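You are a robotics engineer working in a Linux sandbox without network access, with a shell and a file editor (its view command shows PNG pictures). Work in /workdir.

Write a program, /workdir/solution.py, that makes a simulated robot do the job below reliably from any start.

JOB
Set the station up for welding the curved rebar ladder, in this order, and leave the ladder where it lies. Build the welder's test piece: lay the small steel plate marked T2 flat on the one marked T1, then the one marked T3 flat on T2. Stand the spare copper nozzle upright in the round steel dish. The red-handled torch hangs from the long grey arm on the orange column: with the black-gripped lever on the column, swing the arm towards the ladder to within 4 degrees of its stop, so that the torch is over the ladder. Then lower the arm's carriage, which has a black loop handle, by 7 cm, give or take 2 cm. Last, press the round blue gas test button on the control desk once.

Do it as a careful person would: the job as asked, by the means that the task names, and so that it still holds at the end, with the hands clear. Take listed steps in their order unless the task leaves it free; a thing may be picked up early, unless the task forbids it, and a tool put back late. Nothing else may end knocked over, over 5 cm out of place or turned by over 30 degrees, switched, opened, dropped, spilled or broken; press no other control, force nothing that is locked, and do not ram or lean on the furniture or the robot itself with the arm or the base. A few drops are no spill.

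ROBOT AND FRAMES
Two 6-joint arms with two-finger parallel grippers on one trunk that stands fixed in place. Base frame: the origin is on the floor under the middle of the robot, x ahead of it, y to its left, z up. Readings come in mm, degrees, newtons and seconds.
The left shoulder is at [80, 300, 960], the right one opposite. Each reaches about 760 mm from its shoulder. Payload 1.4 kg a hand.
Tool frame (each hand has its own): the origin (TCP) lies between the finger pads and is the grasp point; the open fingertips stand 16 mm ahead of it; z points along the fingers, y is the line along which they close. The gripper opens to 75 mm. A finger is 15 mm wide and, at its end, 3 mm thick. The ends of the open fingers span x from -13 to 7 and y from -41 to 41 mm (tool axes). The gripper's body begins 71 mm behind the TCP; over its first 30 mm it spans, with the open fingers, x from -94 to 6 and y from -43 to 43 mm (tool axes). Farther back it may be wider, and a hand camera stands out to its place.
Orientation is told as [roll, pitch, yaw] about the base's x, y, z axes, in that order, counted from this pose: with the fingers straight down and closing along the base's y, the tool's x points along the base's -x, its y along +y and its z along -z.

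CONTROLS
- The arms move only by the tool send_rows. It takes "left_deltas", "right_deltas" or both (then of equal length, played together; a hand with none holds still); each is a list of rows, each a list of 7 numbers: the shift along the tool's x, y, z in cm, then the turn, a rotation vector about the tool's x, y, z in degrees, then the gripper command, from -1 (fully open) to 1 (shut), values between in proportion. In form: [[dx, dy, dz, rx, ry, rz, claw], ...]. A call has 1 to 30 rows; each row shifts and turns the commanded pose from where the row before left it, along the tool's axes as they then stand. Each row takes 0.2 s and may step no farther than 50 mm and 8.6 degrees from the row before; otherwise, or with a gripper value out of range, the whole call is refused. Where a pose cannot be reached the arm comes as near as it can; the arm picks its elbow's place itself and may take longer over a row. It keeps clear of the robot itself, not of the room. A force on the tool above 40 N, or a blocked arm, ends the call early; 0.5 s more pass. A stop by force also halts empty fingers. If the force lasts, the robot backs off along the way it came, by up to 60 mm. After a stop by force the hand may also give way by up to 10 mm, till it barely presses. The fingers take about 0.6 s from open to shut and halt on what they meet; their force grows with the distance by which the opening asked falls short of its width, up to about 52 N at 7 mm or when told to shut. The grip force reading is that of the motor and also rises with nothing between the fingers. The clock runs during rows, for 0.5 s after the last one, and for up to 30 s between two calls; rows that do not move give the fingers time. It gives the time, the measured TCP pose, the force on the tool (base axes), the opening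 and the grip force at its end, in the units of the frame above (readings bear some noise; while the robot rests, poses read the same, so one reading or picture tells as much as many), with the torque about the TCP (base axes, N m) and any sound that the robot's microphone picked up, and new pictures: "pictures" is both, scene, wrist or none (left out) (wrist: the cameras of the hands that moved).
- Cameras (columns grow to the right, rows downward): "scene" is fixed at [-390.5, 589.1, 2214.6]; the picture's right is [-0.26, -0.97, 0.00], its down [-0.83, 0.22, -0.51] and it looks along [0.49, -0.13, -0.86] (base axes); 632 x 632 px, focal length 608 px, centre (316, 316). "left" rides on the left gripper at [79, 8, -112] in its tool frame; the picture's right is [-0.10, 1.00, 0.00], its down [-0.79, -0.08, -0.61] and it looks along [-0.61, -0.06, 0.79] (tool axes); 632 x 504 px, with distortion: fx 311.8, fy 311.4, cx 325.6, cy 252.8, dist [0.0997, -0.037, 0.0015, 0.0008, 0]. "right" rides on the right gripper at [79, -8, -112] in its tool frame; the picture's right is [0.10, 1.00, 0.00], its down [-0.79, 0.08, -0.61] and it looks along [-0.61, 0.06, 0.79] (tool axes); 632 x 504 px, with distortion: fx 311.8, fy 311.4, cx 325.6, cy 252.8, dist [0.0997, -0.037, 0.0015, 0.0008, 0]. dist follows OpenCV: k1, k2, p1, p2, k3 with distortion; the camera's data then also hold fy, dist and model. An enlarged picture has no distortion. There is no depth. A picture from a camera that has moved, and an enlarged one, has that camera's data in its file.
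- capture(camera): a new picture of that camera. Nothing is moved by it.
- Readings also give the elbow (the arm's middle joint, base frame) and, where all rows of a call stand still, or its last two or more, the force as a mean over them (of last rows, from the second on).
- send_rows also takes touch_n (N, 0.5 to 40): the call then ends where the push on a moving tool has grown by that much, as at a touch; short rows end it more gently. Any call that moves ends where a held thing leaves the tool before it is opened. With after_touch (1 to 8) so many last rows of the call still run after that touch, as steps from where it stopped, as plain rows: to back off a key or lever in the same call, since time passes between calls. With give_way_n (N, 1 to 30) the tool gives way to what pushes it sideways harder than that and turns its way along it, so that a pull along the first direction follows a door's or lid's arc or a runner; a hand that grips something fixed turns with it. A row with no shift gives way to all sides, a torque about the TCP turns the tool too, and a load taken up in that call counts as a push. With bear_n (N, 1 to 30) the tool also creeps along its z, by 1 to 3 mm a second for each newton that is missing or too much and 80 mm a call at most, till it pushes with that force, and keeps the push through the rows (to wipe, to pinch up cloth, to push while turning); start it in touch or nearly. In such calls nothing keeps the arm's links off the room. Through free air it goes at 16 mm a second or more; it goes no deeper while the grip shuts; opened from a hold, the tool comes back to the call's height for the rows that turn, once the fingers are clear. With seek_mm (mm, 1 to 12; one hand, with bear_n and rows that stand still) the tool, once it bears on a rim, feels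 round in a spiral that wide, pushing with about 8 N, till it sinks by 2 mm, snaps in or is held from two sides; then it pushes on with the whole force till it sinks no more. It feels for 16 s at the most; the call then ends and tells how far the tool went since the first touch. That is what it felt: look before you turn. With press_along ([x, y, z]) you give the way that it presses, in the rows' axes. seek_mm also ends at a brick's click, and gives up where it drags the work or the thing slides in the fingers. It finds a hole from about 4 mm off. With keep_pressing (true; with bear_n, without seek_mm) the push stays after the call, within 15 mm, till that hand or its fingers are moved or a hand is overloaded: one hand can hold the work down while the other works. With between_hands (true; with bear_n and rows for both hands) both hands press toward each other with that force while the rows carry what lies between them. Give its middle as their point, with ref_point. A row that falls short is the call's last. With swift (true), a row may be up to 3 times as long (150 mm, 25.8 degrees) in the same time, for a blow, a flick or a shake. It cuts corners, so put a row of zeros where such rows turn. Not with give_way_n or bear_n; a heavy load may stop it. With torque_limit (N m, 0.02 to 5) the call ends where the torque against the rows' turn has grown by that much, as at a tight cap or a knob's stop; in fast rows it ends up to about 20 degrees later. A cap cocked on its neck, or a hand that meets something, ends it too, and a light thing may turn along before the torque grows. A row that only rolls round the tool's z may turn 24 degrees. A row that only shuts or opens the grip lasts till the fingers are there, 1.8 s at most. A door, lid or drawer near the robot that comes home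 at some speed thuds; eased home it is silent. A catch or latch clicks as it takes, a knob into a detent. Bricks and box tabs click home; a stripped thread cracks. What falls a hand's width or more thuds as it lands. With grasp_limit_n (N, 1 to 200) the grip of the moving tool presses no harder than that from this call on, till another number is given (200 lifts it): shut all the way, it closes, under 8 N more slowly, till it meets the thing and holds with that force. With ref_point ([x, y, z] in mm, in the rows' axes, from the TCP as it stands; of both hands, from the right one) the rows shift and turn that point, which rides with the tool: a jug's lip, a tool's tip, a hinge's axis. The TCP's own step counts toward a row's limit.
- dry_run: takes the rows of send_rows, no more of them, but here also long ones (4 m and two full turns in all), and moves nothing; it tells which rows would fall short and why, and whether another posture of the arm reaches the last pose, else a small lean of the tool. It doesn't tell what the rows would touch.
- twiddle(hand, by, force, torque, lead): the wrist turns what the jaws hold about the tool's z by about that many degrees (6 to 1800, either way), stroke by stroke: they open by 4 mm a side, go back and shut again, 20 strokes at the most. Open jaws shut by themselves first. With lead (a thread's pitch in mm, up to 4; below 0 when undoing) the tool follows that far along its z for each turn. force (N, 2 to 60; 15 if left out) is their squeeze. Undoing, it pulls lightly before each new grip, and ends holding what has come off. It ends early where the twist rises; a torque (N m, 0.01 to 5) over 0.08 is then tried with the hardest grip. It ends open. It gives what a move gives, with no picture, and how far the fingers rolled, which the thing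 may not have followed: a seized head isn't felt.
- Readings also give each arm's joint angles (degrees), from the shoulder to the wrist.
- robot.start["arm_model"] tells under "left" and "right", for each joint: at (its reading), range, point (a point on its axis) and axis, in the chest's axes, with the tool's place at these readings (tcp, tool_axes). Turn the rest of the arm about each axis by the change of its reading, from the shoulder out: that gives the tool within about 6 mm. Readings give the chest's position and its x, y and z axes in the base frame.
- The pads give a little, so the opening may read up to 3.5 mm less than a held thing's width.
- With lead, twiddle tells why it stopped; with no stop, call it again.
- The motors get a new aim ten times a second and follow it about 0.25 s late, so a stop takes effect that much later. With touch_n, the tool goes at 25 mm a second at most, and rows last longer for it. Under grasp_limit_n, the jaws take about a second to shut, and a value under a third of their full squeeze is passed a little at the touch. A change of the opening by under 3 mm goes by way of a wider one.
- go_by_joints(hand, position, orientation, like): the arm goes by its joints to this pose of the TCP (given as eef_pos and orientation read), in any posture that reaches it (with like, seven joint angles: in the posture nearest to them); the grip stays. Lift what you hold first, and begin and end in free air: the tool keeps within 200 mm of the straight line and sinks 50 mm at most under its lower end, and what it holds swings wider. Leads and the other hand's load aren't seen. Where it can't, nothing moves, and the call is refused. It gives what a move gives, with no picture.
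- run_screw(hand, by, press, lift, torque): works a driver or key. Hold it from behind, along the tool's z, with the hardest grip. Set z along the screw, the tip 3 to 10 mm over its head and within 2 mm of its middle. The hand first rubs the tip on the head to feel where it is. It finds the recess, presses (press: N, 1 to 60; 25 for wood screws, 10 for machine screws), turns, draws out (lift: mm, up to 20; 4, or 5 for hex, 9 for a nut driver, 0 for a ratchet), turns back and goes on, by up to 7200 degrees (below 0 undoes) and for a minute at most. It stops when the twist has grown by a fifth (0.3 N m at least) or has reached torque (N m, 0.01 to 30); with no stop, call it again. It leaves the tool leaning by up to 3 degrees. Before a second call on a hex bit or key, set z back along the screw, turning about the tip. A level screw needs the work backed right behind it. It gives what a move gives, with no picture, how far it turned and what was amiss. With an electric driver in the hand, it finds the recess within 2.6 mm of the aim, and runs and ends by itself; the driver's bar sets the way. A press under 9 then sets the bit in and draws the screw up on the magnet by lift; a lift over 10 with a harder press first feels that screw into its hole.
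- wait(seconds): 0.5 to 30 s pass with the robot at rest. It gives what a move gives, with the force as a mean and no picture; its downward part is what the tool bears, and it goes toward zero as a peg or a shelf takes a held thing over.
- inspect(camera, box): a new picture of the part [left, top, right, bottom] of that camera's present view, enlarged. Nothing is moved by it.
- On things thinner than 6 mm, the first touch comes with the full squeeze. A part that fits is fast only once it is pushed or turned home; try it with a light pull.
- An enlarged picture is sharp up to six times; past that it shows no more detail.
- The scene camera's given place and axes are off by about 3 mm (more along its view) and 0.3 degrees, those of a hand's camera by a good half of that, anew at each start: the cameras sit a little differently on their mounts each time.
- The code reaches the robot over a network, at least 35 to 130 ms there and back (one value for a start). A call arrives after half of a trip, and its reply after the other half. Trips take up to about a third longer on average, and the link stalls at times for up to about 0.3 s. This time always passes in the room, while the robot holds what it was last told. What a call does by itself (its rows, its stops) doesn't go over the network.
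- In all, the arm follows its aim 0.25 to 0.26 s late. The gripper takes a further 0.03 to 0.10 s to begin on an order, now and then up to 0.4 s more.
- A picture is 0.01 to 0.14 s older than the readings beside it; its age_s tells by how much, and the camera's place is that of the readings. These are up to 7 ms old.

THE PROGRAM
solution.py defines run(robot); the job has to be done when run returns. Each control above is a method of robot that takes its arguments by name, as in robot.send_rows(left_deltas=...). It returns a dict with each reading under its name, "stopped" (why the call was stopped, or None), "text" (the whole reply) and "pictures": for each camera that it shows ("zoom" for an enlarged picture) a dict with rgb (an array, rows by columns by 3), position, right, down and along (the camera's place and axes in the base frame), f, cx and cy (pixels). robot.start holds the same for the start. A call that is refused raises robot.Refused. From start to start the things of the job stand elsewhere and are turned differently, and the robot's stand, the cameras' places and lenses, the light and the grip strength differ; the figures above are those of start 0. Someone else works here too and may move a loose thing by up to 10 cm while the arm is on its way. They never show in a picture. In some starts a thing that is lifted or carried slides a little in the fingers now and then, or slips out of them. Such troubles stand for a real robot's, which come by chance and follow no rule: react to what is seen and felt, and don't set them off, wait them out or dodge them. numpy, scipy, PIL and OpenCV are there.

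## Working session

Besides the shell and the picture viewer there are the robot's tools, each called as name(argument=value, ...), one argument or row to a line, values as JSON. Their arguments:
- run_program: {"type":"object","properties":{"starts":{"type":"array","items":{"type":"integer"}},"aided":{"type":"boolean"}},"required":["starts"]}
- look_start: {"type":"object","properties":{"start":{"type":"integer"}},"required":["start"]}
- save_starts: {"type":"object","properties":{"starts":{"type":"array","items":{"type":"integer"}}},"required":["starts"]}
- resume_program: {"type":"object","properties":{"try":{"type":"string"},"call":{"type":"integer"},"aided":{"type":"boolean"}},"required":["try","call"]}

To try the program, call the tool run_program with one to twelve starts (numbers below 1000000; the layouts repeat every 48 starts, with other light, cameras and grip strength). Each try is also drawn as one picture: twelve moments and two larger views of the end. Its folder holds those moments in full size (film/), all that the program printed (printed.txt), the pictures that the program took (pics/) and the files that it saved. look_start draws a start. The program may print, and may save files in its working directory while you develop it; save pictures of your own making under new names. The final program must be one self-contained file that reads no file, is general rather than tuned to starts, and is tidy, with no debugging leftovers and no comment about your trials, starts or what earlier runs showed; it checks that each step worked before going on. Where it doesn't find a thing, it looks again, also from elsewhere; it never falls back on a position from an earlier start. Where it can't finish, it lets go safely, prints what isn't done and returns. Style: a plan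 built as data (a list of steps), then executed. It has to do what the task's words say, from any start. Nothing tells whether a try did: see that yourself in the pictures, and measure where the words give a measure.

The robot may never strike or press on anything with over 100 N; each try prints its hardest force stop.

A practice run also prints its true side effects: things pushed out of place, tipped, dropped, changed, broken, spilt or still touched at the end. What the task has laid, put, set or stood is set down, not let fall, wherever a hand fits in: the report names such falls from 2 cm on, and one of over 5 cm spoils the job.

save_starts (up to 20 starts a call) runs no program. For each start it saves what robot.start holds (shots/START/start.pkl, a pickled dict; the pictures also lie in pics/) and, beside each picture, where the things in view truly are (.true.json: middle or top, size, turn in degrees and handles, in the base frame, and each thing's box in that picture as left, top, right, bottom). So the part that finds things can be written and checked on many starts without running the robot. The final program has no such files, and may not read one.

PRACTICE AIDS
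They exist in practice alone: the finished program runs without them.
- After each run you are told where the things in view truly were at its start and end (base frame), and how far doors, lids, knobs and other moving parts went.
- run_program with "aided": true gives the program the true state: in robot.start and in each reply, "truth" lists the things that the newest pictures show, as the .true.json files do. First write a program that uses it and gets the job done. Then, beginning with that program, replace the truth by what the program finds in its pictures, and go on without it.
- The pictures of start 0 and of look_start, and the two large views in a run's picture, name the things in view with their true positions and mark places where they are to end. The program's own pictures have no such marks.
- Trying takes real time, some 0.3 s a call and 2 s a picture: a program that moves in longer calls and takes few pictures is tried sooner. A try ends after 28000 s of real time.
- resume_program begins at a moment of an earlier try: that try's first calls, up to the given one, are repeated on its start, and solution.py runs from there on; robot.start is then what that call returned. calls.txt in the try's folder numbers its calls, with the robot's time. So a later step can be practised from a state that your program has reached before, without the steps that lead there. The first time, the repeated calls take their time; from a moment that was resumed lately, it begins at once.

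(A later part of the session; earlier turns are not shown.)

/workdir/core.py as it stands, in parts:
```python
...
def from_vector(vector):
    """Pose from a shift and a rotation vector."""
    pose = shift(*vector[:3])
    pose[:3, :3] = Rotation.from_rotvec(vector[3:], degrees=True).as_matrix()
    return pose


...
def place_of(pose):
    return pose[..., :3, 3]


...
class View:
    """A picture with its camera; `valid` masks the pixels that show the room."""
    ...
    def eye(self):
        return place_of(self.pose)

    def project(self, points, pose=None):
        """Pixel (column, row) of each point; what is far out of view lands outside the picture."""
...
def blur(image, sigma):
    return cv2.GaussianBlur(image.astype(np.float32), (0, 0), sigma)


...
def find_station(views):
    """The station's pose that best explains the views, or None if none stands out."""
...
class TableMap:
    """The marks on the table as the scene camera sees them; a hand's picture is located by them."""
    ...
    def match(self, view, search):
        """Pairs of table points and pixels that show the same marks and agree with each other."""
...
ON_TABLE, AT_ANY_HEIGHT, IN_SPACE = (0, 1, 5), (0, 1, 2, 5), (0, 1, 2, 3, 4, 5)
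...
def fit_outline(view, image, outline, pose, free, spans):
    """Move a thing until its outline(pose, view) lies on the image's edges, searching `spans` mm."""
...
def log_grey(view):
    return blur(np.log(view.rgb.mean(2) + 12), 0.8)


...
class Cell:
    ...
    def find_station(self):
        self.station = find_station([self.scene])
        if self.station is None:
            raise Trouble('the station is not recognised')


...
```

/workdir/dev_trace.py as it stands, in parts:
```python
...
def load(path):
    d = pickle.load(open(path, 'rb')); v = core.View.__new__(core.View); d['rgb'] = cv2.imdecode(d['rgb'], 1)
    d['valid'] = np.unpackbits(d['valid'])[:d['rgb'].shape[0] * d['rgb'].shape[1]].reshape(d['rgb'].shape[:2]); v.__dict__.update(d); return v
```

View /workdir/v/m.png

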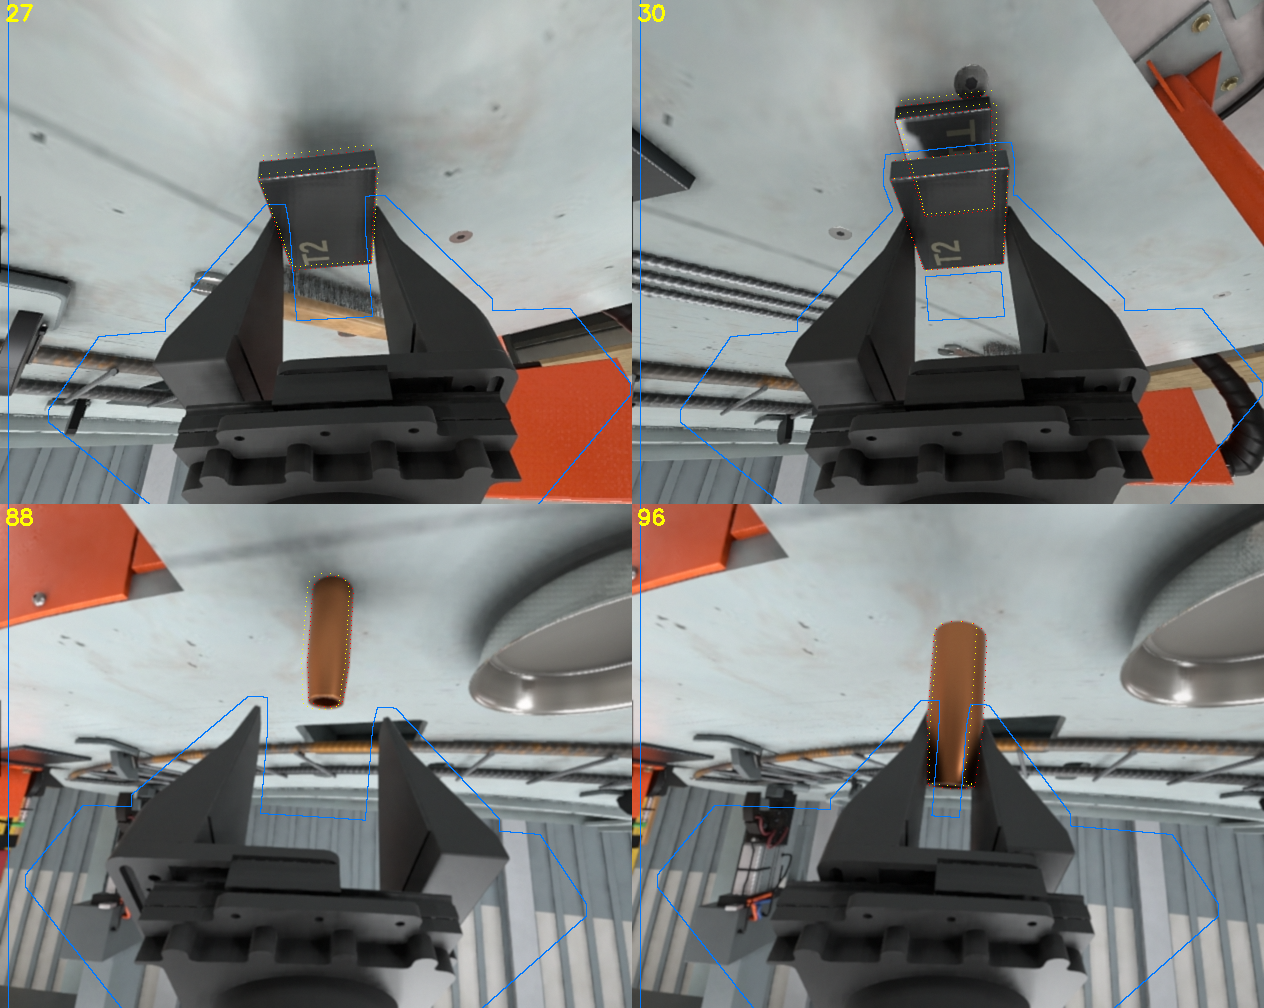

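View /workdir/v/m2.png

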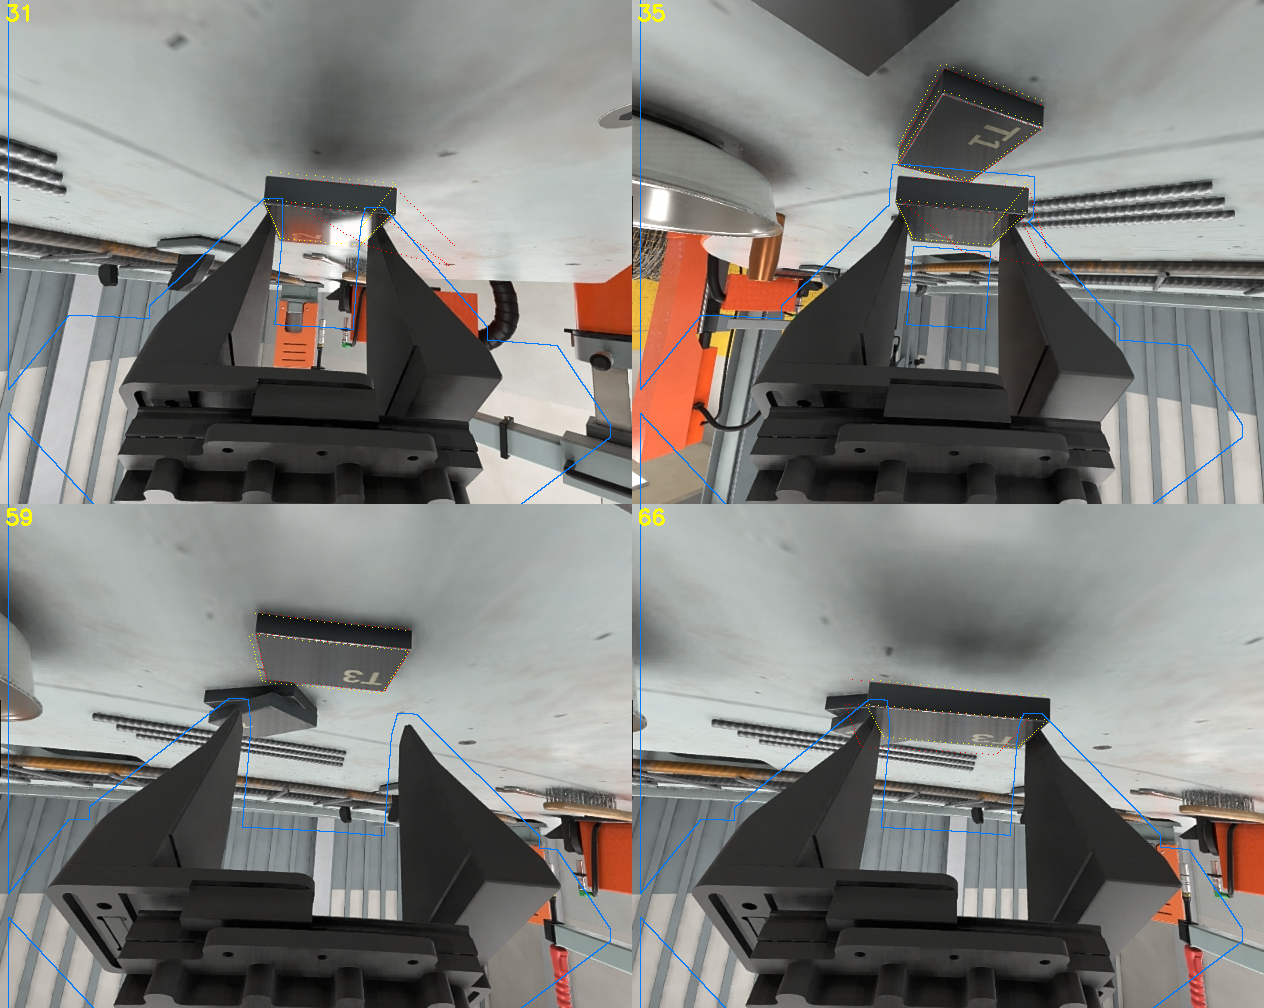

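```bash
cd /workdir && cat > t19.py <<'E'
import sys, pickle, glob, cv2, numpy as np, core, dev_trace
from core import *
def setup(run, s):
    st = pickle.load(open(f'shots/{s}/start.pkl', 'rb'))
    S = find_station([View(st['pictures']['scene'])])
    views = [dev_trace.load(f'{run}/views/{n}.pkl') for n in range(3, 13) if glob.glob(f'{run}/views/{n}.pkl')]
    return S, TableMap(S, views)
def pnp(table, v):
    for search in (12, 4):
        pairs = table.match(v, search)
        if pairs is None: return None
        p0 = v.pose
        r = least_squares(lambda c: np.r_[(v.project(pairs[0], p0 @ from_vector(c)) - pairs[1]).ravel(), c * [.1,.1,.1,.5,.5,.5]], np.zeros(6), loss='soft_l1')
        v.pose = p0 @ from_vector(r.x)
    return len(pairs[0])
if __name__ == '__main__':
  for run, s, ns in (('runs/015_start3', 3, (19, 57, 88, 51, 44, 78, 80)), ('runs/015_start4', 4, (59, 48, 50, 52, 54))):
    S, table = setup(run, s)
    for n in ns:
        try: v = dev_trace.load(f'{run}/views/{n}.pkl')
        except Exception: continue
        e0 = v.eye.copy(); k = pnp(table, v)
        print(run[-6:], n, 'pairs', k, 'eye moved', (v.eye - e0).round(1), end=' ')
        if hasattr(v, 'fits'):
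            _, pose, after = v.fits[0]; noz = n == 88
            for name, im in (('log', log_grey(v)), ('lin', blur(v.rgb.mean(2) / 90, 0.8)), ('sq', blur((v.rgb.mean(2) / 140) ** 2, 0.8))):
                f = fit_outline(v, im, nozzle_outline if noz else plate_outline, pose, (0, 1, 2) if noz else AT_ANY_HEIGHT, (7, 4, 2, 1.2))
                print(name, (place_of(f.pose) - place_of(pose)).round(1), round(f.support, 2), end=' ')
        print()
E
python3 t19.py
```

```text
start3 19 pairs 131 eye moved [0.5 2.4 0.1] log [ 1.3  1.1 -2.1] 0.96 lin [ 1.1  1.  -1.8] 0.98 sq [ 0.9  0.8 -1.5] 0.96 
start3 57 pairs 112 eye moved [-1.2 -0.6  0.6] log [ 0.8  1.2 -1.9] 0.78 lin [ 1.   1.4 -1.9] 0.91 sq [ 0.9  1.3 -1.8] 0.91 
start3 88 pairs 69 eye moved [-2.4 -1.4  0. ] log [ 5.6 -0.6 -5.3] 0.98 lin [ 3.  -0.3 -3. ] 1.0 sq [ 1.6 -0.1 -2. ] 1.0 
start3 51 pairs 177 eye moved [-0.   0.1 -0.1] 
start3 44 pairs 200 eye moved [-0.3 -0.2 -0.1] 
start3 78 pairs 140 eye moved [-0.2  0.9 -0.1] 
start3 80 pairs 225 eye moved [-0.6 -0.3  0.2] 
start4 59 pairs 70 eye moved [-0.3 -0.9  1.2] log [ 1.9  1.2 -1.5] 0.99 lin [ 1.8  1.1 -1.4] 0.99 sq [ 1.6  1.1 -1.3] 0.99 
start4 48 pairs 178 eye moved [-0.  0. -0.] 
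start4 50 pairs 330 eye moved [-0.   0.1  0.1] 
start4 52 pairs 352 eye moved [ 0.  -0.2 -0.1] 
start4 54 pairs 307 eye moved [-0.1  0.2 -0.1] 
```

```bash
cd /workdir && python3 - <<'E'
import json,glob,pickle,sys
for f in glob.glob(f'shots/3/**/*scene*.true.json',recursive=True):
    d=json.load(open(f)); d=d if isinstance(d,list) else d.get('things',d)
    for t in d:
        if any(k in t['name'] for k in ('button','nozzle','dish')): print({k:v for k,v in t.items() if k not in('box',)})
import core, cv2, numpy as np
sys.modules['__main__'].View=core.View
S,views=pickle.load(open('runs/010_start9/views.pkl','rb'))
print(len(views))
cv2.imwrite('v/m.png',np.vstack([np.hstack([views[i].rgb for i in r]) for r in ((0,3),(6,7))])[...,::-1])
E
grep -A22 "^cmd 6" runs/010_start9/log.txt | tail -24 | cut -c1-100 | grep -v "^#" | tr '\n' ';'; grep -B8 -A8 click runs/010_start9/log.txt | cut -c1-90
```

```text
{'name': 'copper gas nozzle', 'centre': [587.0, -384.0, 936.0], 'size': [26.0, 26.0, 73.0], 'yaw': -117.0, 'tilt': 0, 'foot_top_z': [900.0, 973.0]}
{'name': 'steel parts dish', 'centre': [611.0, -218.0, 921.0], 'size': [150.0, 146.0, 42.0], 'yaw': 38.0, 'tilt': 0, 'foot_top_z': [900.0, 942.0]}
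{'name': 'gas test button', 'centre': [18.0, 725.0, 930.0], 'handles': [[18.0, 725.0, 935.0]], 'moves': 'slides', 'axis': [0.0, 0.0, -1.0], 'now': -0.0, 'shut_open': [0.0, 5.0]}Traceback (most recent call last):
  File "<stdin>", line 8, in <module>
FileNotFoundError: [Errno 2] No such file or directory: 'runs/010_start9/views.pkl'
```

```bash
cd /workdir && ls runs/010* runs/011* | head -30 | tr '\n' ' '; f=$(grep -l click runs/*/log.txt | head -1); echo $f; grep -B9 -A6 click $f | cut -c1-84; d=$(dirname $f); ls $d/pics | tr '\n' ' '
```

```text
runs/010_start1: calls.txt film film.png log.txt looks.pkl pics printed.txt solution.py  runs/010_start9: calls.txt film film.png log.txt looks.pkl pics printed.txt solution.py  runs/011_start1: calls.txt film film.png log.txt pics printed.txt solution.py tiles.pkl views.pkl runs/011_start1/log.txt
#87 capture {'camera': 'left'}
#88 t=130.1 left rows=2 pos=[214.6, 640.2, 962.1] F=[1.5, 4.7, 2.3] w=0.2 g=42.6 sto
cmd 6 [-0.5  0.6  7.5]
#89 t=131.0 left rows=1 pos=[214.6, 640.2, 960.1] F=[2.1, 3.2, 2.4] w=0.2 g=42.1 sto
cmd 3 [-0.6  0.6  5.5]
#90 t=131.8 left rows=1 pos=[214.9, 640.4, 958.0] F=[2.5, 4.8, 2.3] w=0.2 g=42.5 sto
cmd 0 [-0.2  0.7  3.4]
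#91 t=132.6 left rows=1 pos=[214.4, 640.6, 956.0] F=[2.1, 5.3, 4.6] w=0.2 g=41.9 sto
cmd -3 [-0.7  0.9  1.4]
#92 t=133.5 left rows=1 pos=[215.1, 640.1, 956.1] F=[1.5, 3.2, 4.9] w=0.2 g=42.6 sto
cmd -6 [-0.1  0.4  1.3]
#93 t=134.3 left rows=1 pos=[214.9, 640.1, 954.7] F=[0.8, 2.1, 5.7] w=0.2 g=41.8 sto
cmd -9 [-0.3  0.4 -0. ]
#94 t=135.2 left rows=1 pos=[214.8, 640.2, 953.3] F=[2.7, 3.2, 6.0] w=0.2 g=42.2 sto
cmd -12 [-0.4  0.5 -1.4]
#95 t=136.0 left rows=1 pos=[214.7, 640.3, 952.8] F=[1.9, 5.1, 8.7] w=0.2 g=42.0 sto
000_left.json 000_left.png 000_right.json 000_right.png 000_scene.json 000_scene.png 004_zoom.json 004_zoom.png 005_zoom.json 005_zoom.png 006_zoom.json 006_zoom.png 007_zoom.json 007_zoom.png 008_zoom.json 008_zoom.png 009_zoom.json 009_zoom.png 010_zoom.json 010_zoom.png 012_zoom.json 012_zoom.png 013_zoom.json 013_zoom.png 014_zoom.json 014_zoom.png 017_left.json 017_left.png 019_left.json 019_left.png 022_left.json 022_left.png 027_left.json 027_left.png 052_left.json 052_left.png 054_left.json 054_left.png 066_left.json 066_left.png 091_left.json 091_left.png 094_left.json 094_left.png 106_left.json 106_left.png 
```

```bash
cd /workdir && python3 - <<'E'
import json,glob,pickle,sys
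import core, cv2, numpy as np
sys.modules['__main__'].View=core.View
S,views=pickle.load(open('runs/011_start1/views.pkl','rb'))
cv2.imwrite('v/m.png',np.vstack([np.hstack([views[i].rgb for i in r]) for r in ((0,3),(6,7))])[...,::-1])
E
grep -A14 "^cmd -12" runs/011_start1/log.txt | grep "^cmd" | tr '\n' ';'
```

```text
cmd -12 [-0.4  0.5 -1.4];cmd -15 [-0.5  0.6 -2. ];cmd -18 [-0.6  0.3 -2. ];
```

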